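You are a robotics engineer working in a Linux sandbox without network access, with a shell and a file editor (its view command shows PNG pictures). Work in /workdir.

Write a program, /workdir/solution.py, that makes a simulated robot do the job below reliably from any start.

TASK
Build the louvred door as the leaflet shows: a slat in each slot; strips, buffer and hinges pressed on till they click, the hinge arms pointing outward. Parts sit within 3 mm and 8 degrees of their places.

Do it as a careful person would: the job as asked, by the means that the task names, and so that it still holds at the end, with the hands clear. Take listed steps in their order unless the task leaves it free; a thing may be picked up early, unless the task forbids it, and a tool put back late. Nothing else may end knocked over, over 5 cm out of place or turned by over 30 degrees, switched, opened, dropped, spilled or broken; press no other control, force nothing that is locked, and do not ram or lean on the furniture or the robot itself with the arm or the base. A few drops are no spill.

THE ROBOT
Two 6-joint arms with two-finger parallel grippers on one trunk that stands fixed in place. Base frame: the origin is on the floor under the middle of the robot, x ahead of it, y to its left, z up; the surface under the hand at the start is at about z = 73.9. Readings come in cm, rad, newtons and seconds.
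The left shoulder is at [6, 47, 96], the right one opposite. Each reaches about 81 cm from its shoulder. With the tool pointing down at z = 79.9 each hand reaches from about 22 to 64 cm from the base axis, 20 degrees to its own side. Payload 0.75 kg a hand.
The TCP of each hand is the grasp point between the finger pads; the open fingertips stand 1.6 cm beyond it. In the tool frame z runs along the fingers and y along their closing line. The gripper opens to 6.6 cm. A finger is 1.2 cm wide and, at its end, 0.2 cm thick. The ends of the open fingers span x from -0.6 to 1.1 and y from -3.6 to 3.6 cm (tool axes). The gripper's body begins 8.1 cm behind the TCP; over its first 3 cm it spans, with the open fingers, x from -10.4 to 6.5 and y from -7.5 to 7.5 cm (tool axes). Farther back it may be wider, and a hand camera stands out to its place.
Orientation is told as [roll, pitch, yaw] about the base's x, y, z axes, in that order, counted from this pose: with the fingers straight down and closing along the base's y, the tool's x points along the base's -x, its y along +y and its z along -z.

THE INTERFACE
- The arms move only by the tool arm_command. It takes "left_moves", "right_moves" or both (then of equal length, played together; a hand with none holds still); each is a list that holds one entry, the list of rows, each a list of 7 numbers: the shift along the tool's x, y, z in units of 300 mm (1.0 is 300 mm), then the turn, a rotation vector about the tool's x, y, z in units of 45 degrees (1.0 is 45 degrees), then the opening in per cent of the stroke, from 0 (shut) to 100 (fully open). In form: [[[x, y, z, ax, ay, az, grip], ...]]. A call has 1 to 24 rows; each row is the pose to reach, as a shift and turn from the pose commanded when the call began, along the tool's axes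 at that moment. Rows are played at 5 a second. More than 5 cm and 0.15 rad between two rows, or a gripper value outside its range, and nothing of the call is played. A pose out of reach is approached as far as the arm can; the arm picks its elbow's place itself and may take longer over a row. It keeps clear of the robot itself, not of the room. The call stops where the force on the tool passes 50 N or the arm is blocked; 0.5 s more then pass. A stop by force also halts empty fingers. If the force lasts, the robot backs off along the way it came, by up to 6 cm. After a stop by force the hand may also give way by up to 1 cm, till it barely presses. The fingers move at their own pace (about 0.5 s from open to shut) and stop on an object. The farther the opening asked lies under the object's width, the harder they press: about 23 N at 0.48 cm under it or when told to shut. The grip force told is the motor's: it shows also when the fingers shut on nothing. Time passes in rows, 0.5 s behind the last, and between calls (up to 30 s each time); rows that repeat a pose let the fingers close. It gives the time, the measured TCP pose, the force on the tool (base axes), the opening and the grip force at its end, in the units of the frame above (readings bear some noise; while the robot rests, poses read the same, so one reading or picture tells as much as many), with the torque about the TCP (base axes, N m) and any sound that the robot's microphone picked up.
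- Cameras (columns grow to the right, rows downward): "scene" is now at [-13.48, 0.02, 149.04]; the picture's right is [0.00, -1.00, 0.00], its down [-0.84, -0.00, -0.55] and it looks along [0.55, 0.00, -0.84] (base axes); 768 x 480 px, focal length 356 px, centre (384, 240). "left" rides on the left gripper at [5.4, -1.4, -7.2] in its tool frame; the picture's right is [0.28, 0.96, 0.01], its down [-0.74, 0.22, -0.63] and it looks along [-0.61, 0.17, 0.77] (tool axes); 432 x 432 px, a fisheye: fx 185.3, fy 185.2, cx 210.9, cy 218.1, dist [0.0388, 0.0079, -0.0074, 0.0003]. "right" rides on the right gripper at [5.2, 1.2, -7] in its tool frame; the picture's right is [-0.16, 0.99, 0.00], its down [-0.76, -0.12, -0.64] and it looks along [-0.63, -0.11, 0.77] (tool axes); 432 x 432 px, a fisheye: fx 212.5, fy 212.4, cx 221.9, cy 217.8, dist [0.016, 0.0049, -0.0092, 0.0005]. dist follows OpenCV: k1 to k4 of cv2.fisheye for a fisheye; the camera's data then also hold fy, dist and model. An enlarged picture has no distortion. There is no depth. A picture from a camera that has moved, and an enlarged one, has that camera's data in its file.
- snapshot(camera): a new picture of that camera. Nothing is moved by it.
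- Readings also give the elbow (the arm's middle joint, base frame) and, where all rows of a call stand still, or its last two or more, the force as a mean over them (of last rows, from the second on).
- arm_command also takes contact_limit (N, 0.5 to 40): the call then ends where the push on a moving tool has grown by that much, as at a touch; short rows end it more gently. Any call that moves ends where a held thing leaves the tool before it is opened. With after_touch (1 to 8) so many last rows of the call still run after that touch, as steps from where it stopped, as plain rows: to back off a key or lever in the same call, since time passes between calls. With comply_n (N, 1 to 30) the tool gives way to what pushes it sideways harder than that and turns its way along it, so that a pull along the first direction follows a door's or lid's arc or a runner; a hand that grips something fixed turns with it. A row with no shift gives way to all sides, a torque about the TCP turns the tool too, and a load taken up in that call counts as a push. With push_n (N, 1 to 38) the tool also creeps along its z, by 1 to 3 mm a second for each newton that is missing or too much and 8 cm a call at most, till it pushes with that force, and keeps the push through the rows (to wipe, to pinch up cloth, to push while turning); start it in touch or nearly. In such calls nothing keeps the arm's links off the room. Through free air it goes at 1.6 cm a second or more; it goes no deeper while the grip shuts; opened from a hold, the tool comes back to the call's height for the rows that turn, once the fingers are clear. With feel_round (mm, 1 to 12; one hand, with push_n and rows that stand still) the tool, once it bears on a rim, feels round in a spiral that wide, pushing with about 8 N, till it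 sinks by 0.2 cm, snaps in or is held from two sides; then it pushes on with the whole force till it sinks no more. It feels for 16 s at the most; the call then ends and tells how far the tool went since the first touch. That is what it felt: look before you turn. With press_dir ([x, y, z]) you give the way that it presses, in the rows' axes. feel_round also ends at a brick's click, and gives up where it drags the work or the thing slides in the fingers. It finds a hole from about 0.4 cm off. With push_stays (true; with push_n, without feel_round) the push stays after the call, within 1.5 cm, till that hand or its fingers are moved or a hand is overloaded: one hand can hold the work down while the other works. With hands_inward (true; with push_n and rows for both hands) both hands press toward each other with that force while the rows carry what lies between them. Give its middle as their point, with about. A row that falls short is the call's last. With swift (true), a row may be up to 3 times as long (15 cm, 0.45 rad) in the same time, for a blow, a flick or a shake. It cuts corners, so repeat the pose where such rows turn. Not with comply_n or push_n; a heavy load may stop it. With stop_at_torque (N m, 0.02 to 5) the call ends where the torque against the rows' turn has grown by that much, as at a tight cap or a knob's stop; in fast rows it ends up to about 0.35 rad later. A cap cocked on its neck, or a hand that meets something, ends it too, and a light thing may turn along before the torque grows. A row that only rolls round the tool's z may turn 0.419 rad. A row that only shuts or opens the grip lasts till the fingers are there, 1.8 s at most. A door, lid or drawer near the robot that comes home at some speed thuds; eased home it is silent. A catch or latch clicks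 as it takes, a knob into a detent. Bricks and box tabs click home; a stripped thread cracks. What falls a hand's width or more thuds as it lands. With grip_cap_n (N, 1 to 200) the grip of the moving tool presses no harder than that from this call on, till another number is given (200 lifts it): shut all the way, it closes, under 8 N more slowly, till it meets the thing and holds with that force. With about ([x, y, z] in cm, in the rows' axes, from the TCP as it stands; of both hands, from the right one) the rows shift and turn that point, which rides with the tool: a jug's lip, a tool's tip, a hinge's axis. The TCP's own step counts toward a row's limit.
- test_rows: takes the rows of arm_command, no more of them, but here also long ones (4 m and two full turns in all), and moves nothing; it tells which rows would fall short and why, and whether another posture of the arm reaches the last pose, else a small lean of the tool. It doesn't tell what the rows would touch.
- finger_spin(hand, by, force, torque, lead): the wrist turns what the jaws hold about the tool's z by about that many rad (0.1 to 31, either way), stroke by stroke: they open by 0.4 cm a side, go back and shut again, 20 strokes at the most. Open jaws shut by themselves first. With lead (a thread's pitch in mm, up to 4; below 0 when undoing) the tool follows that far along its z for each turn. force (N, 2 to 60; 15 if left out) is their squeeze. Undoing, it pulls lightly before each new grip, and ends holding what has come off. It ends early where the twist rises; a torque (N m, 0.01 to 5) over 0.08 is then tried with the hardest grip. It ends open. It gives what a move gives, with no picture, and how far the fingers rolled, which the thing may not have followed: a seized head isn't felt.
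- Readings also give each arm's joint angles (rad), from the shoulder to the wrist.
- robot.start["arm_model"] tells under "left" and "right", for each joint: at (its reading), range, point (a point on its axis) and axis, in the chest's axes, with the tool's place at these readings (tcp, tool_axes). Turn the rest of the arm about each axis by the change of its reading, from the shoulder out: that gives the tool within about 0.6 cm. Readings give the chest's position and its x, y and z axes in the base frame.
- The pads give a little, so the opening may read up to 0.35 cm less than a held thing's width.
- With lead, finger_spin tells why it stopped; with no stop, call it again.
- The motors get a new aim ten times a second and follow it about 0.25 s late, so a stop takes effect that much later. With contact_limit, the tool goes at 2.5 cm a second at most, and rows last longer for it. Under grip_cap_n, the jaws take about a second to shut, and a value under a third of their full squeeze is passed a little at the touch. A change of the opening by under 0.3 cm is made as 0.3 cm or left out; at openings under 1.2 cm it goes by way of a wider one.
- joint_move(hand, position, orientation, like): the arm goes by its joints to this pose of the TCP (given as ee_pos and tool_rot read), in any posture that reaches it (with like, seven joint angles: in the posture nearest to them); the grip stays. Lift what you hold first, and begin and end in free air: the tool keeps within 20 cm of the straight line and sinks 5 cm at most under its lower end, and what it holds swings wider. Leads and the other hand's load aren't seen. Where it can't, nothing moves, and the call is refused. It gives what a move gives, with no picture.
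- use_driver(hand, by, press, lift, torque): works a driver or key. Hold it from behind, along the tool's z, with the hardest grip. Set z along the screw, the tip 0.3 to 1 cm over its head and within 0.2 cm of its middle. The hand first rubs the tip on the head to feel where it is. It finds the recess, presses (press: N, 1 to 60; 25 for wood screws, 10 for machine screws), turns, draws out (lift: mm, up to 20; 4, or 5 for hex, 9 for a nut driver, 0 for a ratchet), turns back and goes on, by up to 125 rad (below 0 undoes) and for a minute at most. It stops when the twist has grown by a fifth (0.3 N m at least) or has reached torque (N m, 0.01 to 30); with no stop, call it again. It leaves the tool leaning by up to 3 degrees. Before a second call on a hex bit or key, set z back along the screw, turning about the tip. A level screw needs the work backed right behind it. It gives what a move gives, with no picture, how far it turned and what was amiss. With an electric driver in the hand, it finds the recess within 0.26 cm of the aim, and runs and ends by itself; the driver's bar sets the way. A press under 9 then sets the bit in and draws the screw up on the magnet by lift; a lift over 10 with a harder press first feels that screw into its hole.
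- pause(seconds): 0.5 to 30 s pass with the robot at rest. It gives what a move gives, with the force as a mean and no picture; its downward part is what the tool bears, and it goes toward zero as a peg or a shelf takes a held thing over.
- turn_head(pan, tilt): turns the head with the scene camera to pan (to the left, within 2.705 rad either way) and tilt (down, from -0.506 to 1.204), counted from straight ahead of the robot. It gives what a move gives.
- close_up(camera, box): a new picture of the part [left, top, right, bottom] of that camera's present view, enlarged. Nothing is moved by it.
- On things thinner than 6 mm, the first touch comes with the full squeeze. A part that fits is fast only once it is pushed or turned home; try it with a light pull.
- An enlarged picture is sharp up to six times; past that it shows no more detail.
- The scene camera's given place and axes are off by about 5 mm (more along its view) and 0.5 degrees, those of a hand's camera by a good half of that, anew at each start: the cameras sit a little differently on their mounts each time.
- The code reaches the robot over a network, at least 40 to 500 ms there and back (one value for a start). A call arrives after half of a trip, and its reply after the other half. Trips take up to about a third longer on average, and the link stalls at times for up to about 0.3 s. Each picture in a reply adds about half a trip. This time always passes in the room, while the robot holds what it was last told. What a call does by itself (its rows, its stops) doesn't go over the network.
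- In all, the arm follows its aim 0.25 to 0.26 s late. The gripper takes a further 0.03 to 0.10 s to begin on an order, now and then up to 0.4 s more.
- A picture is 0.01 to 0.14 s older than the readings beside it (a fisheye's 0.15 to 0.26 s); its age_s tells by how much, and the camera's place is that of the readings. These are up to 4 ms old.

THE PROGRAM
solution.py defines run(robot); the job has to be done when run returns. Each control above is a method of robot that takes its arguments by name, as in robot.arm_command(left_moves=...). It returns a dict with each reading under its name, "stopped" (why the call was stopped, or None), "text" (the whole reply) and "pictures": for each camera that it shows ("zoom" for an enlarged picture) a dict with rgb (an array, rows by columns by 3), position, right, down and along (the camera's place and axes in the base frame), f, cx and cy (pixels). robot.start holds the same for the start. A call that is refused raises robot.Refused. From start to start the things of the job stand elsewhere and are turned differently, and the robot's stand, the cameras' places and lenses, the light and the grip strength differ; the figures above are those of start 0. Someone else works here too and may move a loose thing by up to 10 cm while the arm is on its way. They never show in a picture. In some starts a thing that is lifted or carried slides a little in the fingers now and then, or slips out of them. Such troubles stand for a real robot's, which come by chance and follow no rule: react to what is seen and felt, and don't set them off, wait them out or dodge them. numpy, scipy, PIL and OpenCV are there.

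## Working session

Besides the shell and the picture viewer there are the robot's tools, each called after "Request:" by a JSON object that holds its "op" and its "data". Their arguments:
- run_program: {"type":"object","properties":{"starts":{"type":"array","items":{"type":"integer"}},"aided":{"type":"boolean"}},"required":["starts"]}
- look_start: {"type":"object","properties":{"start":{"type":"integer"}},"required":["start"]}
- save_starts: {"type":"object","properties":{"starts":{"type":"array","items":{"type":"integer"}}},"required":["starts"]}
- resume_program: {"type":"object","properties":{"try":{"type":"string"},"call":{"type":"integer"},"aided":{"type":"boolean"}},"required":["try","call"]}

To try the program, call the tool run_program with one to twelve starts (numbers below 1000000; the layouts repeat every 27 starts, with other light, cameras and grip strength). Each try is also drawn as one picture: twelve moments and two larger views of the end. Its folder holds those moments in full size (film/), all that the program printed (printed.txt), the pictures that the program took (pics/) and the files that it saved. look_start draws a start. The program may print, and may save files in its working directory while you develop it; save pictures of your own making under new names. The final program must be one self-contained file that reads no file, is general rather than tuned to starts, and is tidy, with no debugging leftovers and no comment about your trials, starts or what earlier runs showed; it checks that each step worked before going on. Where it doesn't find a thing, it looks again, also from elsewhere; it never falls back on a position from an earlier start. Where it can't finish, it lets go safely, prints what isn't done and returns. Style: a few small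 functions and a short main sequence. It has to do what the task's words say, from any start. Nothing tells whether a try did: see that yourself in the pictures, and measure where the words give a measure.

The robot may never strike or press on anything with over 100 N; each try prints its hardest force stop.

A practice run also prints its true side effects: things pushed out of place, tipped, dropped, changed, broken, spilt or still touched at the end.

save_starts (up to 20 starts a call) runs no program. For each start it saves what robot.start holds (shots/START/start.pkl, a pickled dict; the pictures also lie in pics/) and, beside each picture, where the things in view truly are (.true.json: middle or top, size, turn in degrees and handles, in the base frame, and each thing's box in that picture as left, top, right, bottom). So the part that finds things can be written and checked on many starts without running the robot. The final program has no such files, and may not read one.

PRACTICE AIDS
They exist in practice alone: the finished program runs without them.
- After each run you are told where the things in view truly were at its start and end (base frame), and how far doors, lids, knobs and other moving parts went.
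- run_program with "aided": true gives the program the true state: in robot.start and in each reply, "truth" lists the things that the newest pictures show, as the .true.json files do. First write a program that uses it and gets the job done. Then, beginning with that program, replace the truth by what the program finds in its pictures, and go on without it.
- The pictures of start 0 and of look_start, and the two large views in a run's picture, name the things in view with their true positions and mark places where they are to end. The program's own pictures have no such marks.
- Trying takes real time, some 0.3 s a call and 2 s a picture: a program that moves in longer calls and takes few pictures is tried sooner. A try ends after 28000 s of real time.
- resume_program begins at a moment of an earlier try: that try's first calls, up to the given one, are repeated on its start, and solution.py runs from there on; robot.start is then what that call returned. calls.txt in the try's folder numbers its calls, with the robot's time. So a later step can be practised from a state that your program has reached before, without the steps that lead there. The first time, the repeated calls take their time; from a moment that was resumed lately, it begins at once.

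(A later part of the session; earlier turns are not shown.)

View /workdir/runs/035_start145/film.png

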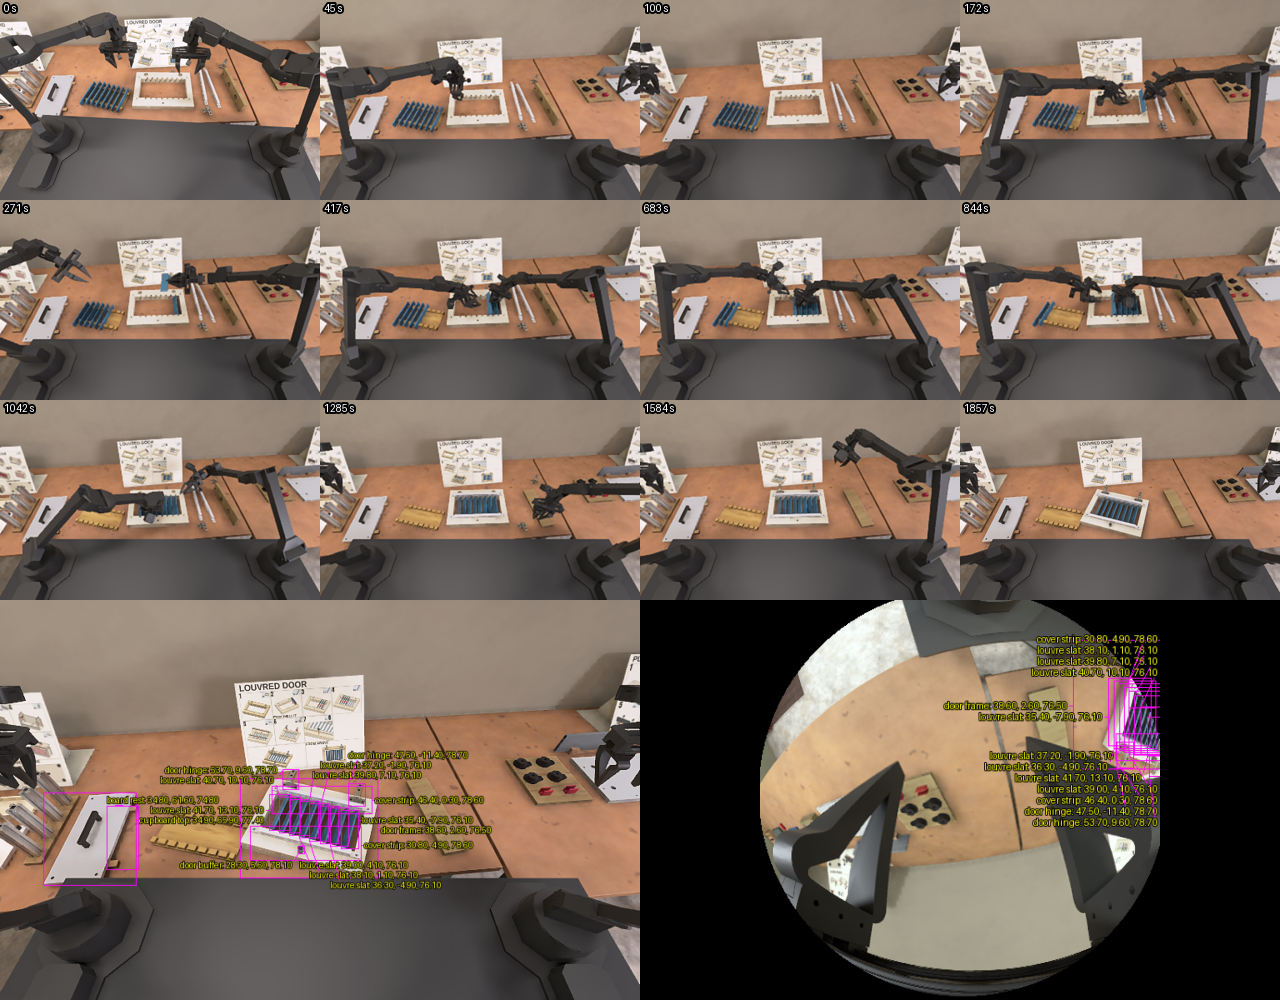

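```bash
cd /workdir && cat src/a_geom.py src/c_shapes.py src/d_arm.py
```

```text
"""Builds the louvred door: slats, cover strips, hinges, buffer, in the leaflet's order.

Lengths are in cm, poses are 4x4 matrices in the base frame. Things are found by fitting
edge models to the pictures, and every grasp and insertion is aimed by such a fit.
"""
import collections
import contextlib
import functools
import itertools
import re

import cv2
import numpy as np
from scipy import ndimage
from scipy.linalg import block_diag
from scipy.spatial import ConvexHull
from scipy.spatial.transform import Rotation

X, Y, Z = np.eye(3)
DEG = np.pi / 180
RANDOM = np.random.default_rng(0)


class Failed(Exception):
    """A step did not work."""


class Short(Failed):
    """The robot has kept an arm from a pose."""


class Lost(Exception):
    """There is no way to go on."""


# ---------------------------------------------------------------- poses

def unit(v):
    return v / (np.linalg.norm(v, axis=-1, keepdims=True) + 1e-12)


def size(v):
    return np.linalg.norm(v, axis=-1)


def pose(p=(0, 0, 0), R=np.eye(3)):
    T = np.eye(4)
    T[:3, :3], T[:3, 3] = R, p
    return T


def shift(x=0, y=0, z=0):
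    return pose((x, y, z))


def turn(vector):
    return pose(R=cv2.Rodrigues(np.asarray(vector, float))[0])


def scaling(k):
    return np.diag([k, k, k, 1.0])


def inv(T):
    return np.linalg.inv(T)


def apply(T, points):
    return points @ T[..., :3, :3].mT + (T[:3, 3] if T.ndim == 2 else T[..., None, :3, 3])


def twist(T):
    """Shift and rotation vector of a pose."""
    return np.r_[T[:3, 3], Rotation.from_matrix(T[:3, :3]).as_rotvec()]


def untwist(v):
    return pose(v[:3]) @ turn(v[3:])


def scatter(sigma, count):
    """Random steps, from small ones up to about sigma."""
    twists = RANDOM.normal(0, sigma, (count, 6)) * RANDOM.uniform(0.1, 1, (count, 1))
    steps = np.tile(np.eye(4), (count, 1, 1))
    steps[:, :3, :3], steps[:, :3, 3] = Rotation.from_rotvec(twists[:, 3:]).as_matrix(), twists[:, :3]
    return steps


# ---------------------------------------------------------------- the kit, at its nominal size

FRAME_HEIGHT = 3.4
SLOT_LEAN = 35 * DEG
SLOT_PITCH = 3.0
FINGER_END = np.array([(-0.17, 0, 1.63), (0.8, 0, 1.63)])
PINCH = np.array([0.32, 0, 1.25])


def frame_shape():
    """Origin in the middle of the top face; the slots lean toward +x, the hinges go on at +y."""
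    s = Shape(0.5)
    s.box((-16.5, 16.5), (-12.3, 12.3), (-FRAME_HEIGHT, 0), creases=(False, False, True))
    s.solids = []
    slots = SLOT_PITCH * np.arange(8)
    for k in (-1, 1):
        s.box((-16.5, 16.5), sorted((7 * k, 12.3 * k)), (-FRAME_HEIGHT, 0))
        s.box(sorted((13.5 * k, 16.5 * k)), (-7, 7), (-FRAME_HEIGHT, 0))
        mouths = [(x + dx, k * y, 0) for x in slots for dx, y in ((-9.97, 7), (-9.97, 8), (-8.86, 8), (-8.86, 7))]
        s.outline([(-13.5, 0, 0), (-13.5, 7 * k, 0), *mouths, (13.5, 7 * k, 0), (13.5, 0, 0)])
        s.outline([(-13.5, 7 * k, -FRAME_HEIGHT), (13.5, 7 * k, -FRAME_HEIGHT)], -k * Y)
        s.outline([(13.5 * k, -7, -FRAME_HEIGHT), (13.5 * k, 7, -FRAME_HEIGHT)], -k * X)
        s.outline(ring(10.5 * k, 10.3, 0, 1.35, closed=True))
        for y in (-7.8, 7.8):
            s.prism(ring(14.3 * k, y, 0, 0.29, 10), ring(14.3 * k, y, 0.8, 0.29, 10), creases=(None, False, None))
    s.outline(ring(0, -10.3, 0, 0.55, 14, closed=True))
    s.dots = np.array([(x, y, 0) for x in (-10, -3.3, 3.3, 10) for y in (-3.5, 3.5)])
    return s


def slat_shape():
    """Origin in the middle; its length runs along y, its width along z."""
    s = Shape(0.35, 0.14)
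    s.box((-0.3, 0.3), (-7.9, 7.9), (-1.6, 1.6), 0.2, creases=(False,) * 3)
    return s


def strip_shape():
    """Origin in the middle of the underside; its length runs along y."""
    s = Shape(0.5, 0.15)
    s.box((-0.8, 0.8), (-15.3, 15.3), (0, 0.5), creases=(False, False, True))
    s.box((-0.72, 0.72), (-12.8, 12.8), (0.35, 1.55), 0.15, creases=(None, False, True))
    for y in (-14.3, 14.3):
        s.dot(0, y, 0.5, 0.35)
    return s


def hinge_shape():
    """Origin under the plate, on the cup's axis; the arm points along +y."""
    s = Shape(0.25)
    s.prism(ring(0, 0, -1.12, 1.28), ring(0, 0, 0, 1.28), creases=(False, False, None))
    s.box((-2.4, 2.4), (-1.18, 1.18), (0, 0.12), creases=(False, None, False))
    s.box((-0.56, 0.56), (-0.62, 0.36), (0.12, 1.57), creases=(None, False, None))
    s.box((-0.78, 0.78), (-0.75, 4.64), (1.57, 2.88), 0.1, creases=(True, True, True))
    for dot in ((0, 1.89, 2.88, 0.345), (0, 3.7, 2.88, 0.345), (-1.8, 0, 0.12, 0.3), (1.8, 0, 0.12, 0.3)):
        s.dot(*dot)
    return s


def buffer_shape():
    """Origin under the body, where the peg begins; the black tip points along +z."""
    s = Shape(0.15)
    s.prism(ring(0, 0, -0.95, 0.35, 14), ring(0, 0, 0, 0.35, 14), 0.15, (False, False, None))
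    s.prism(ring(0, 0, 0.05, 0.75, 24), ring(0, 0, 1.15, 0.75, 24), 0.05, (True, False, True))
    s.prism(ring(0, 0, 1.2, 0.25, 14), ring(0, 0, 1.56, 0.25, 14), 0.25, (None, False, False))
    s.outline(ring(0, 0, 1.21, 0.5, 14, closed=True))
    s.dots = np.array([(0, 0, 1.7)])
    return s


@functools.cache
def gripper_shape(width, edges=None):
    """The gripper in the tool frame; with edges=False, the outline of the fingers' ends is sampled."""
    s = Shape()
    for k in (-1, 1):
        tip, waist, bulge, root = (rectangle(xs, k * (width / 2 + np.array(ys)), z) for xs, ys, z in (
            ((-0.17, 0.8), (0.02, 0.195), 1.63), ((-1.63, 1.63), (0.42, 2.02), -2.5),
            ((-2.6, 3.0), (0.6, 3.0), -4.0), ((-2.8, 3.0), (0.8, 3.0), -7.6)))
        s.step = 0.15
        s.prism(waist, tip, creases=(None, edges, edges))
        s.step = 0.5
        s.solid(waist, bulge)
        s.solid(bulge, root)
    s.box((-4.2, 2.5), (-3.0, 3.0), (-22, -10.2))
    s.step = 0.3
    s.box((-2.6, 2.6), (-8.0, 8.0), (-12.5, -7.6)).box((4.0, 7.0), (-2.8, 2.8), (-11.4, -7.8))
    s.solid(rectangle((-11.0, -5.6), (-2.9, 2.9), -9.5), rectangle((-12.5, -3.6), (-2.9, 2.9), -14.5))
    s.skin = np.r_[s.skin, rectangle((4.0, 6.8), (-2.7, 2.7), -5.6)]
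    return s


FRAME, SLAT, STRIP, HINGE, BUFFER = frame_shape(), slat_shape(), strip_shape(), hinge_shape(), buffer_shape()
HOLDER = Shape(0.5).box((-3.5, 3.5), (-13.5, 13.5), (-0.85, 0.85), creases=(True, False, True))
RACK_BAY = Shape(1).box((-1.7, 1.7), (-6, 6), (-2.4, -1.7)).box((-1.7, 1.7), (-6, -4.6), (-2.4, -0.4)).box((-1.7, 1.7), (4.6, 6), (-2.4, -0.4))
LINK = Shape(1).box((-2.5, 2.5), (-3, 3), (-2, 31))


# ---------------------------------------------------------------- the arms

UPPER_ARM, FOREARM, HAND, ELBOW_BEND, STROKE = 30.594, 30.0, 19.97, 0.1965, 6.6
AXES = (Z, Y, Y, Z, Y, Z)
JOINT_RANGE = np.array([(-3.0, -1.8, 0.4, -3.03, 0.15, -3.03), (3.0, 1.22, 3.0, 3.03, 2.2, 3.03)])
JOINT_OFFSET = np.array([0.018, 0.008, 0.01, 0.045, 0.028, 0.028])
DEAD_BAND = np.array([0.0015, 0.011, 0.0055, 0.0015, 0.0015, 0.0015])
SAG = np.array([0, 0.02, 0.006, 0, 0, 0])
STIFFNESS = 100 * np.array([70, 235, 250, 55, 85, 10])
HAND_PLAY = np.repeat([0.08, 0.004], 3)


class Controls:
    """Calls the robot's controls, and notes whether a part has been heard to click home and not to pop out again."""

    def __init__(self, robot):
        self.robot, self.start, self.clicked = robot, robot.start, False
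        self.gains = {camera: white_balance(picture["rgb"]) for camera, picture in robot.start["pictures"].items()}

    def call(self, control, **arguments):
        try:
            reply = getattr(self.robot, control)(**arguments)
        except self.robot.Refused as refusal:
            raise Failed(f"{control} was refused: {refusal}") from None
        for sound in re.findall("snap|click|pop", str(reply.get("heard"))):
            self.clicked = sound != "pop"
        return reply

    def picture(self, camera, box=None):
        """A picture, or a part of it enlarged, without the camera's colour cast."""
        reply = self.call("close_up", camera=camera, box=box) if box else self.call("snapshot", camera=camera)
        picture = reply["pictures"]["zoom" if box else camera]
        return {**picture, "rgb": (picture["rgb"] * self.gains[camera]).round().clip(0, 255).astype(np.uint8)}


class Arm:
    """One arm. Its joint angles q are the true ones: the readings plus the offsets found for them."""

    def __init__(self, robot, name):
        self.robot, self.name, self.side = robot, name, 1 if name == "left" else -1
        self.shoulder = np.add(robot.start["chest position"], robot.start["arm_model"][name]["point"][1])
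        self.offset, self.way, self.trim, self.opening = np.zeros(6), np.zeros(6), np.eye(4), STROKE
        self.note(robot.start)
        self.command, self.benches = self.read, []
        self.mount = inv(self.hand) @ View(robot.start["pictures"][name]).told

    def note(self, reply):
        self.reply, self.width = reply, reply[self.name + "_width"]
        self.read = np.delete(reply[self.name + "_joint angles"], 2) * [-self.side, 1, 1, -self.side, 1, -self.side]

    @property
    def q(self):
        return self.read + self.offset

    @property
    def hand(self):
        return self.fk(self.q) @ self.trim

    pose = hand

    def links(self, q):
        """The poses at the six joints and at the TCP."""
        T, poses = pose(self.shoulder), []
        for axis, angle, length in zip(AXES, q + [0, ELBOW_BEND, -ELBOW_BEND, 0, 0, 0],
                                       (0, UPPER_ARM, FOREARM, 0, 0, HAND)):
            poses.append(T @ turn(axis * angle))
            T = poses[-1] @ shift(z=length)
        return np.array(poses + [T])

    def fk(self, q):
        return self.links(q)[-1]

    def ik(self, T):
        """Joint angles for one hand pose or many; out of reach, the elbow comes out stretched."""
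        T = T @ inv(self.trim)
        wrist = T[..., :3, 3] - HAND * T[..., :3, 2] - self.shoulder
        elbow = np.arccos(np.clip((size(wrist) ** 2 - UPPER_ARM ** 2 - FOREARM ** 2) / (2 * UPPER_ARM * FOREARM), -1, 1))
        pan = np.arctan2(wrist[..., 1], wrist[..., 0])
        lift = np.arccos(unit(wrist)[..., 2]) - np.arctan2(np.sin(elbow), UPPER_ARM / FOREARM + np.cos(elbow))
        forearm = Rotation.from_euler("ZY", np.c_[pan.ravel(), (lift + elbow).ravel()]).as_matrix()
        M = forearm.reshape(*pan.shape, 3, 3).mT @ T[..., :3, :3]
        return np.stack([pan, lift - ELBOW_BEND, elbow + ELBOW_BEND, np.arctan2(M[..., 1, 2], M[..., 0, 2]),
                         np.arccos(M[..., 2, 2].clip(-1, 1)), np.arctan2(M[..., 2, 1], -M[..., 2, 0])], -1)

    def margin(self, T):
        """How far the joints stay from their limits at these hand poses."""
        read = self.ik(T) - self.offset
        return np.minimum(read - JOINT_RANGE[0], JOINT_RANGE[1] - read).min(-1)

    def send(self, commands, pace=1.0):
        """Plays joint commands as rows."""
        poses = [self.fk(self.command)]
        for a, b in zip([self.command] + commands, commands):
            for count in itertools.count(1):
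                steps = [self.fk(q) for q in np.linspace(a, b, count + 1)]
                strides = np.array([twist(inv(u) @ v) for u, v in zip(steps, steps[1:])])
                if size(strides[:, :3]).max() < 4.8 * pace and size(strides[:, 3:]).max() < 0.14 * pace:
                    break
            poses += steps[1:]
        for first in range(0, len(poses) - 1, 20):
            rows = [[*(twist(inv(poses[first]) @ T) / np.repeat([30, 45 * DEG], 3)).tolist(), 100 * self.opening / STROKE]
                    for T in poses[first + 1:first + 21]]
            self.note(self.robot.call("arm_command", **{self.name + "_moves": [rows]}))
            trace(self)
            if self.reply["stopped"]:
                self.command = self.read - SAG
                raise Failed(f"the {self.name} arm stopped: {self.reply['stopped']}")
            if "out of reach" in self.reply["text"]:
                raise Short(f"the {self.name} arm falls short")
        self.command = commands[-1]

    def play(self, path, pace=1.0, free=True):
        """Goes through joint angles, leading each joint by its dead band. A free move ends without contact."""
        commands, before = [], self.read
        for a, b in zip([self.q, *path], path):
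            way = np.where(np.abs(b - a) > 0.002, np.sign(b - a), self.way)
            if np.any(way != self.way):
                commands.append(([self.command] + commands)[-1] + (way - self.way) * DEAD_BAND)
            commands.append(b - self.offset - SAG + way * DEAD_BAND)
            self.way = way
        try:
            self.send(commands + commands[-1:], pace)
        except Short:
            free = True
        if free:
            stuck = np.abs(self.read - before) < 0.0015
            self.way = np.where(stuck, ((self.command - self.read + SAG) / DEAD_BAND).clip(-1, 1), self.way)
            self.command = self.read - SAG + self.way * DEAD_BAND

    def slide(self, goal, free=True):
        """Moves the hand along a straight line; the shorter that is, the slower."""
        step = twist(inv(self.hand) @ goal)
        shares = np.linspace(0, 1, int(size(step[:3]) / 2) + 2)[1:]
        path = self.ik(np.array([self.hand @ untwist(step * k) for k in shares]))
        self.play(list(path), np.clip(size(step[:3]) / 10, 0.09, 0.25), free)

    def strain(self, q, point):
        """How far each joint has to be commanded beyond q, for each newton that presses a point straight down."""
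        links = self.links(q)[:6]
        return np.einsum("ni,nij,nj->n", np.cross(point - links[:, :3, 3], -Z), links[:, :3, :3], AXES) / STIFFNESS

    def press(self, point, most):
        """Presses a point straight down, harder and harder, till there is a click; then eases off without pulling."""
        rest, read, first, strain = self.command, self.read, self.hand[:3, 3], self.strain(self.q, point)
        with contextlib.suppress(Failed):
            with contextlib.suppress(Short):
                for force in most * np.array([0.2, 0.42, 0.6, 0.73, 0.83, 0.92, 1]):
                    felt = size(self.reply.get(self.name + "_mean force", self.reply[self.name + "_contact_force"]))
                    log("   press", force, felt, self.robot.clicked, self.hand[:3, 3] - first)
                    if self.robot.clicked or felt > 45 or size(self.hand[:3, 3] - first) > 1.2:
                        break
                    self.send([rest + force * strain] * 3)
            self.send(list(np.linspace(self.command, rest + self.read - read + 3 * strain, 7)))
            log("   eased", self.reply[self.name + "_contact_force"], self.hand[:3, 3] - first)

    def grip(self, opening):
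        """Sets the fingers; where the jolt of their touch stops them, they are told once more."""
        self.opening = float(np.clip(opening, 0, STROKE))
        try:
            self.send([self.command] * 3)
        except Failed:
            self.send([self.command] * 3)

    def view(self):
        self.note(self.robot.call("pause", seconds=0.5))
        view = View(self.robot.picture(self.name))
        self.benches += [view.bench] * (len(self.benches) < 7)
        view.eye, view.arm, view.bench = self.hand @ self.mount, self, np.median(self.benches, 0)
        return view
```

```bash
cd /workdir && cat src/e_cell.py src/f_plan.py
```

```text
# ---------------------------------------------------------------- what is where

TABLE_HEIGHT = 73.9
WORK_AREA = np.array([(17, -66), (82, 66)])
SCENE_CAMERA_ERROR = np.array([0.5, 0.5, 0.9, 0.009, 0.009, 0.009])
MOUNT_ERROR = np.array([0.4, 0.4, 0.2, 0.005, 0.005, 0.005])
EYE_PLAY = np.repeat([0.08, 0.007], 3)
FRAME_PLAY = np.array([0.2, 0.2, 0.05, 0.002, 0.002, 0.01])
TOOL_DOWN = turn(Y * np.pi)


class Thing:
    """A shape somewhere: its place is in the base frame, or in that of its holder (an arm or the door frame)."""

    def __init__(self, name, shape, place):
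        self.name, self.shape, self.bulk, self.place = name, shape, shape.scaled(1, False), place
        self.kind = self.holder = self.grasp = self.width = None
        self.doubtful = False

    @property
    def pose(self):
        return self.holder.pose @ self.place if self.holder else self.place

    @property
    def skin(self):
        return apply(self.pose, self.shape.skin)

    def taken(self, arm, grasp, width):
        self.name, self.holder, self.place, self.grasp, self.width = self.kind.name, arm, inv(grasp), grasp, width

    def nudged(self, step):
        """Its place after a step about its origin (base axes), or about the pinch point (tool axes) if held."""
        pivot = PINCH if self.holder else self.place[:3, 3]
        return pose(pivot) @ step @ pose(-pivot) @ self.place


def scene_of(things):
    return [(thing.bulk, thing.pose) for thing in things]


class Cell:
    """The robot and all that it knows of the bench."""

    def __init__(self, robot):
        self.robot = Controls(robot)
        self.arms = [Arm(self.robot, "left"), Arm(self.robot, "right")]
        self.scale, self.table, self.camera_fix = 1.0, TABLE_HEIGHT, np.eye(4)
        self.overview, self.frame, self.kinds, self.parts, self.fixtures = None, None, {}, [], []
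        self.leads, self.mishaps, self.drawn = [], 0, np.eye(4)
        trunk = Shape(1).box((-40, 18), (-65, 65), (77, 84.3))
        for arm in self.arms:
            trunk.box((-12, 15), arm.shoulder[1] + np.array([-9, 9]), (84, 99))
        self.trunk = Thing("trunk", trunk, pose())

    def other(self, arm):
        return self.arms[arm is self.arms[0]]

    def things(self):
        return [self.trunk] + [self.frame] * bool(self.frame) + self.parts + self.fixtures

    def held_by(self, *holders):
        return [part for part in self.parts if part.holder in holders]

    def bodies(self, *arms):
        """The grippers, then the links."""
        return ([(gripper_shape(round(arm.width, 1)), arm.hand) for arm in arms]
                + [(LINK, T) for arm in arms for T in arm.links(arm.q)[1:3]])

    def hand_view(self, arm):
        view = arm.view()
        view.bodies = self.bodies(*self.arms)
        return view

    def close_up(self, left, top, width):
        return self.robot.picture("scene", [round(v) for v in (left, top, left + width, top + width / 1.6)])

    def scene_view(self, picture):
        view = View(picture)
        view.eye, view.bodies = self.camera_fix @ view.told, self.bodies(*self.arms)
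        view.bench = (self.overview or view).bench
        return view

    def zoom(self, points):
        """An enlarged scene picture that holds these points."""
        uv = self.overview.pixels(points)
        half = np.array([1.6, 1]) * np.clip((np.ptp(uv, axis=0) / [1.6, 1]).max() / 2 + 4, 40, 240)
        middle = np.clip((uv.min(0) + uv.max(0)) / 2, half, self.overview.size - half)
        return self.scene_view(self.close_up(*middle - half, 2 * half[0]))

    def panorama(self):
        """The whole work area, put together from enlarged scene pictures."""
        uv = self.overview.pixels(rectangle(*WORK_AREA.T, self.table))
        width = 8 * min(np.ceil(np.ptp(uv[:, 0]) / 24), self.overview.size[0] // 24)
        whole = np.array([3 * width, 2 * width / 1.6])
        left, top = np.round(np.clip((uv.min(0) + uv.max(0) - whole) / 2 - [0, 25], 0, self.overview.size - whole))
        tiles = [[self.close_up(left + i * width, top + j * width / 1.6, width) for i in range(3)] for j in range(2)]
        return self.scene_view({**tiles[0][0], "rgb": np.vstack([np.hstack([t["rgb"] for t in row]) for row in tiles])})

    def fit(self, loose, views, live=True):
        """A fit of the loose things, each with its sigma, and of the hands: as they are now if live, else one for each view."""
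        def scenes(x):
            steps = [untwist(v) for v in x.reshape(-1, 6)]
            moved = {key: T @ step for (key, T), step in zip({**wrists, **eyes}.items(), steps[len(loose):])}
            world = [(thing.shape, moved.get(thing.holder, np.eye(4)) @ thing.nudged(step))
                     for thing, step in zip(loose, steps)]
            world += [(gripper_shape(round(arm.width, 1)), moved[arm]) for arm in wrists] + still
            backs = [inv(moved[view.arm] @ view.arm.mount if view.arm in wrists else moved.get(view, view.eye)) for view in views]
            return [[(shape, back @ T) for shape, T in world + view.bodies[len(wrists):]] for view, back in zip(views, backs)]

        wrists = {arm: arm.fk(arm.q) for arm in self.arms if live}
        eyes = {view: view.eye for view in views if view.arm and not live}
        still = scene_of(thing for thing in self.things() if thing not in loose)
        return Fit(views, scenes, np.concatenate([*loose.values()] + [HAND_PLAY] * len(wrists) + [EYE_PLAY] * len(eyes)))

    def accept(self, loose, fit):
        steps = [untwist(v) for v in fit.x.reshape(-1, 6)]
        for thing, step in zip(loose, steps):
            thing.place = thing.nudged(step)
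        for arm, step in zip(self.arms, steps[len(loose):]):
            arm.trim = step

    def varied(self, costs):
        """Costs with a share of chance that grows with each mishap, so that another way is tried."""
        return costs + RANDOM.exponential(2 * self.mishaps, np.shape(costs)[-1])

    def room(self, arm, shape, poses, but=()):
        """The room that a shape moved by this arm has at each of these poses."""
        others = scene_of(thing for thing in self.things() if thing.holder is not arm and thing not in but)
        points = apply(poses, shape.skin)
        least = points[..., 2].min(1) - min([self.table] + [thing.skin[:, 2].min() for thing in but])
        for other, T in others + self.bodies(self.other(arm)):
            corners = apply(T, other.skin)
            near = np.maximum(points.min(1) - corners.max(0), corners.min(0) - points.max(1)).max(1) < least.clip(0, 8)
            if near.any():
                least[near] = np.minimum(least[near], gap(other, shape, inv(T) @ poses[near]))
        return least

    def hand_room(self, arm, hands):
        """The same for the gripper as it is, with what it holds, and for the forearm."""
        forearms = np.array([arm.links(q)[2] for q in arm.ik(hands)]).reshape(-1, 4, 4)
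        moved = [(gripper_shape(round(arm.width, 1)), hands), (LINK, forearms)]
        moved += [(part.bulk, hands @ part.place) for part in self.held_by(arm)]
        return np.min([self.room(arm, shape, poses) for shape, poses in moved], 0)


def travel(cell, arm, goal):
    """Takes the hand to a pose on a way through free air, by detours where it needs them."""
    def raised(q, by, chance=0.0):
        q = q + np.array([0, -1, 0.3, 0, 0.5, 0]) * by + RANDOM.normal(0, chance, 6)
        return np.clip(q, *(JOINT_RANGE + arm.offset + [[0.03], [-0.03]]))

    def lack(path):
        legs = [np.linspace(a, b, int(np.abs(b - a).max() / 0.07) + 2) for a, b in zip([start] + path, path)]
        hands = np.array([arm.fk(q) for q in np.concatenate(legs)])
        room = cell.hand_room(arm, hands)
        wanted = [room[i] - 0.3 + 0.2 * size(hands[:, :3, 3] - hands[i, :3, 3]) for i in (0, -1)]
        return max(0, np.max(np.min(wanted, 0).clip(None, 4) - room))

    start, end = arm.q, arm.ik(goal)
    ways = [[end]] + [[raised(start, a), raised(end, b), end] for a, b in ((0, 0.15), (0.15, 0), (0.15, 0.15), (0.3, 0.3))]
    for _ in range(250):
        out, home = (raised(q, RANDOM.uniform(0, 0.2), RANDOM.choice([0, 0.15])) for q in (start, end))
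        ways.append([out, raised((start + end) / 2, 0.3, 0.3), home, end])
    tried = []
    for path in ways:
        tried.append(lack(path))
        if min(tried) <= max(0, len(tried) - 25) / 150:
            log("   way", len(tried), min(tried)) if len(tried) > 25 else None
            return arm.play(ways[np.argmin(tried)])
    raise Failed(f"the {arm.name} arm has no free way")


def park(cell, *arms):
    for arm in arms:
        goal = shift(24, 54 * arm.side, 110) @ TOOL_DOWN
        if size(arm.ik(goal) - arm.q) > 0.2:
            travel(cell, arm, goal)


def vantages(cell, arm, point, distance, tilt=0.35, count=300):
    """Hand poses in free air from which the hand's camera sees a point."""
    hands = []
    for _ in range(count):
        R = turn([*RANDOM.normal(0, tilt, 2), 0]) @ turn(Z * RANDOM.uniform(-np.pi, np.pi)) @ TOOL_DOWN
        ray = unit(np.array([RANDOM.uniform(-0.45, 0), RANDOM.uniform(-0.3, 0.3), 1]))
        hands.append(pose(point) @ R @ pose(-arm.mount[:3, 3] - ray * distance * RANDOM.uniform(1, 1.5)))
    hands = np.array(hands)
    hands = hands[arm.margin(hands) > 0.12]
    return hands[cell.hand_room(arm, hands) > 5]


def tour(cell, arm):
    """Pictures of the frame from postures that differ much, and the joint angles of each."""
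    hands, views, postures = vantages(cell, arm, cell.frame.pose[:3, 3] + 6 * arm.side * Y, 20), [], []
    for _ in range(min(6, len(hands))):
        apart = np.min([size(arm.ik(hands) - q) for q in postures] + [np.full(len(hands), 1.3)], 0)
        travel(cell, arm, hands[np.argmax(apart - 0.2 * size(arm.ik(hands) - arm.q))])
        views.append(arm.view())
        postures.append(arm.read)
    park(cell, arm)
    return views, postures


def find_mount(arm, views):
    """Finds how the hand's camera sits, from the outline of the open fingers."""
    def fit_from(first):
        return Fit(views, lambda x: [[(fingers, inv(first @ untwist(x)))]] * len(views), MOUNT_ERROR).search().refine()

    fingers, firsts = gripper_shape(STROKE, False), [arm.mount @ shift(z=z) for z in np.linspace(-1.6, 1.6, 9)]
    fit, first = max(((fit_from(first), first) for first in firsts), key=lambda pair: pair[0].match(0))
    log("mount", fit.match(0), twist(inv(arm.mount) @ first @ untwist(fit.x)))
    arm.mount = first @ untwist(fit.x)


def calibrate(cell):
    """Finds the joints' offsets, the scene camera's true place and the kit's size from views of the frame."""
    def frame_at(x):
        return pose(x[18:21]) @ cell.frame.place @ turn(Z * x[21]) @ scaling(cell.scale + x[22])

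    def camera_fix(x):
        return cell.overview.told @ untwist(x[12:18]) @ inv(cell.overview.told)

    def learn(view, read=None):
        def scenes(step):
            x, arm = mean + step[:23], view.arm
            if not arm:
                return [[(FRAME, inv(camera_fix(x) @ view.told) @ frame_at(x))]]
            hand = arm.fk(read + x[6 * cell.arms.index(arm):][:6]) @ untwist(step[23:])
            return [[(FRAME, inv(hand @ arm.mount) @ frame_at(x)), (gripper_shape(STROKE), inv(arm.mount))]]

        fit = Fit([view], scenes, block_diag(spread, np.diag(HAND_PLAY ** 2))).search().refine()
        log("learn", view.arm and view.arm.name, fit.match(0), len(fit.hits))
        if fit.match(0) > 0.55:
            mean[:], spread[:] = mean + fit.x[:23], fit.spread[:23, :23]
        return fit.match(0)

    mean = np.zeros(23)
    spread = np.diag(np.r_[JOINT_OFFSET, JOINT_OFFSET, SCENE_CAMERA_ERROR, 1.5, 1.2, 1.2, 0.015, 0.025] ** 2)
    before = learn(cell.zoom(cell.frame.skin))
    tours = [tour(cell, arm) for arm in cell.arms]
    if learn(cell.zoom(cell.frame.skin)) < max(0.55, 0.85 * before):
        raise Failed("the door frame has been moved")
    for arm, (views, postures) in zip(cell.arms, tours):
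        find_mount(arm, views[::2])
        if sum(learn(*shot) > 0.55 for shot in zip(views, postures)) < 4:
            raise Failed(f"the {arm.name} camera does not make out the door frame")
    cell.arms[0].offset, cell.arms[1].offset = mean[:6], mean[6:12]
    cell.camera_fix, place = camera_fix(mean), frame_at(mean)
    cell.overview.eye = cell.camera_fix @ cell.overview.told
    cell.scale += mean[22]
    cell.frame = Thing("frame", FRAME.scaled(cell.scale), place @ scaling(1 / cell.scale))
    cell.table = place[2, 3] - FRAME_HEIGHT * cell.scale
    log("calibrated", mean, cell.scale, cell.table, twist(cell.frame.place))


# ---------------------------------------------------------------- grasps and their choice

HAND_OVER_COST = 3.0
AWKWARD_COST = 18.0
LAY_DOWN_COST = 28.0
SPARE = 1.4
Pick = collections.namedtuple("Pick", "cost arm grasp width skew")


class Kind:
    """A kind of part. Its grasps are tool poses in the part's frame, by [symmetry, grasp]."""

    def __init__(self, name, count, shape, scale, symmetries, holds):
        self.name, self.count, self.shape, self.symmetries = name, count, shape.scaled(scale), np.array(symmetries)
        found = []
        for (point, R, width, cost), flip in itertools.product(holds, (90, -90)[:1 + (len(symmetries) == 1)]):
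            grasp = pose(np.multiply(point, scale)) @ R @ turn(Z * flip * DEG) @ TOOL_DOWN @ pose(-PINCH)
            if gap(self.shape, gripper_shape(round(width * scale + 1, 1)), grasp) > 0.3:
                found.append((grasp, round(width * scale, 1), cost))
        grasps, self.widths, self.costs = map(np.array, zip(*found))
        self.grasps = self.symmetries[:, None] @ grasps

    def for_grasps(self, function):
        """function(grasps, their width) for all grasps."""
        values = np.zeros(self.grasps.shape[:2])
        for width in np.unique(self.widths):
            values[:, self.widths == width] = function(self.grasps[:, self.widths == width], width)
        return values

    def swap_costs(self, held, held_width):
        """What it costs to take the part by each grasp from a hand that holds it so; each hand is open in its turn."""
        def room(grasps, width):
            least = np.full(grasps.shape[:2], np.inf)
            for widths in ((held_width, width), (held_width, width + SPARE), (held_width + SPARE, width)):
                if (free := least > 0.35).any():
                    giver, taker = (gripper_shape(round(w, 1)) for w in widths)
                    least[free] = np.minimum(least[free], gap(giver, taker, inv(held) @ grasps[free]))
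            return least

        rooms = self.for_grasps(room)
        return np.where(rooms > 0.35, HAND_OVER_COST + 1.3 / rooms.clip(0.35), np.inf)

    def swaps(self):
        return np.array([self.swap_costs(*held).min(0) for held in zip(self.grasps[0], self.widths)])


def holds(across, width, points, pitches, cost=0.0):
    """Pinches across one of a part's axes, pitched about it; off the middle or leaning, they cost more."""
    R = {"x": pose(), "y": turn(Z * np.pi / 2), "z": turn(-Y * np.pi / 2)}[across]
    return [(p, R @ turn(X * a * DEG), width, cost + p[1] ** 2 / 20 + 0.8 * np.sin(a * DEG) ** 2)
            for p in points for a in pitches]


def kinds_of_kit(scale):
    leans, all_round = (-52, -45, -30, -15, 0, 15, 30, 45, 52), range(-165, 181, 15)
    halves = [turn(axis * np.pi) for axis in (0 * Z, Z, X, Y)]
    slat = (holds("x", 0.6, [(0, y, 0.8) for y in (-5, -2.5, 0, 2.5, 5)], leans)
            + holds("z", 3.2, [(0.2, y, 0) for y in (-6.5, -4.5, -2.5, 0, 2.5, 4.5, 6.5)], leans[2:-2], 1.0))
    strip = [hold for lean in leans + (180,) for hold in holds(
        "x", 1.45, [(0, y, 1.05 + 0.15 * abs(np.sin(lean * DEG))) for y in (-11, -8, -5, -2.5, 0, 2.5, 5, 8, 11)], [lean])]
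    hinge = (holds("x", 1.56, [(0, y, 2.2) for y in (0, 1.3, 2.6, 3.9)], all_round)
             + holds("x", 2.56, [(0, 0, -0.7)], (-150, 150, 180), 0.5)
             + holds("y", 2.56, [(0, 0, -0.6)], (-150, 150, 180), 0.5)
             + holds("y", 5.4, [(0, 1.95, 2.2)], leans, 1.5))
    buffer = (holds("x", 1.6, [(0, 0, 0.75)], all_round) + holds("x", 1.0, [(0, 0, -0.8)], all_round, 0.5)
              + holds("z", 2.9, [(0.1, 0, 0.35)], (0,), 1.5))
    return {"slat": Kind("slat", 8, SLAT, scale, halves, slat),
            "strip": Kind("strip", 2, STRIP, scale, halves[:2], strip),
            "hinge": Kind("hinge", 2, HINGE, scale, halves[:1], hinge),
            "buffer": Kind("buffer", 1, BUFFER, scale, [turn(Z * a * DEG) for a in all_round], buffer)}


def seats(scale):
    """The places of the parts in the frame, in the leaflet's order."""
    def at(x, y, z=0):
        return pose(np.array([x, y, z]) * scale)

    return ([("slat", at(10.5 - SLOT_PITCH * k, 0, -1.5) @ turn(Y * SLOT_LEAN)) for k in range(8)]
            + [("strip", at(0, y) @ turn(Z * np.pi / 2)) for y in (-7.8, 7.8)]
            + [("hinge", at(x, 10.3)) for x in (-10.5, 10.5)] + [("buffer", at(0, -10.3))])


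def backed(T, way):
    """Poses moved by a vector, or each by its own."""
    T = T.copy()
    T[..., :3, 3] += way
    return T


def reach_costs(cell, arm, hands, way, width, but):
    """What it costs to bring the hand to each pose from the side that way points to. To graze something costs much."""
    margin = np.minimum(arm.margin(hands), arm.margin(backed(hands, 4 * way)))
    room = np.full(margin.shape, -np.inf)
    room[margin > 0.03] = cell.room(arm, gripper_shape(round(width, 1)), hands[margin > 0.03], but)
    tight = 0.3 / room.clip(0.05) + (room < 0.05) * (AWKWARD_COST - 50 * room.clip(-1))
    stretch = (1.1 - arm.ik(hands)[..., 2]).clip(0)
    return np.where(room > -0.25, 0.15 / margin.clip(0.03) + tight + 4 * stretch ** 2, np.inf)


def press_costs(cell, arm, hands, width, part):
    """The same for a press, which needs room for a command far below the hand."""
    costs = reach_costs(cell, arm, hands, Z, width, [part])
    fine = np.isfinite(costs)
    if fine.any():
        aims = np.array([q + 42 * arm.strain(q, T[:3, 3]) - arm.offset for q, T in zip(arm.ik(hands[fine]), hands[fine])])
        room = gap(cell.trunk.bulk, gripper_shape(2), np.array([arm.fk(q) for q in aims]))
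        costs[fine] += 12 * ((room < -0.2) | np.any(aims != aims.clip(*JOINT_RANGE), 1))
    return costs


def seat_costs(cell, arm, part, seat, grasps, width):
    """A slat is let go before it is home, and is held by its faces for that, so that no finger is under it."""
    if part.kind.name != "slat":
        return press_costs(cell, arm, cell.frame.pose @ seat @ shift(z=0.15) @ grasps, width + 0.3, part)
    goal = cell.frame.pose @ seat @ shift(z=1.0)
    return reach_costs(cell, arm, goal @ grasps, goal[:3, 2], width + 0.3, [part]) + (np.inf if width > 1 else 0)


def pick_costs(cell, arm, part, skew):
    def costs(grasps, width):
        hands = part.pose @ grasps @ skew
        return reach_costs(cell, arm, hands, Z, min(width + SPARE, STROKE), [part]) + 6 * hands[..., 2, 1] ** 2

    return part.kind.for_grasps(costs)


def choose_pick(cell, part, to_go, tries=60):
    """The best way to pick a part up; where it is hard to get at, the hand is skewed against the grasp."""
    skews, costs, later = [], [], np.array([[cell.varied(to_go[arm])] for arm in cell.arms])
    for attempt in range(tries):
        angles = RANDOM.uniform(-1, 1, 3) * [0.4, 0.15, 0.4] * min(1, 4 * attempt / tries)
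        skews.append(pose(PINCH) @ turn(angles) @ pose(-PINCH))
        costs.append([pick_costs(cell, arm, part, skews[-1]) for arm in cell.arms] + later + 12 * size(angles[::2]))
        if np.min(costs) <= later.min() + 12 + attempt / 6:
            break
    attempt, side, symmetry, index = np.unravel_index(np.argmin(costs), np.shape(costs))
    log("pick", cell.arms[side].name, gname(part.kind, index), np.min(costs), attempt, twist(skews[attempt])[3:])
    return Pick(np.min(costs), cell.arms[side], part.kind.grasps[symmetry, index], part.kind.widths[index], skews[attempt])


def costs_to_go(cell, part, seat):
    """For each arm and grasp, what it costs from there to seat the part; it may be handed over or laid down on the way."""
    kind = part.kind
    direct = {arm: kind.for_grasps(functools.partial(seat_costs, cell, arm, part, seat)).min(0) + 2 * kind.costs
              for arm in cell.arms}
    costs = direct
    for _ in range(3):
        costs = {arm: np.minimum(direct[arm], kind.costs + (kind.swaps + costs[cell.other(arm)]).min(1))
                 for arm in cell.arms}
    return {arm: np.minimum(costs[arm], fresh_start(costs) + kind.costs) for arm in cell.arms}


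def fresh_start(to_go):
    """What it costs to lay a part down and to seat it from there."""
    return LAY_DOWN_COST + min(costs.min() for costs in to_go.values())


def cheapest(costs, complaint):
    """The index of the least cost."""
    if not np.isfinite(costs).any():
        raise Failed(complaint)
    return np.unravel_index(np.argmin(costs), np.shape(costs))
```

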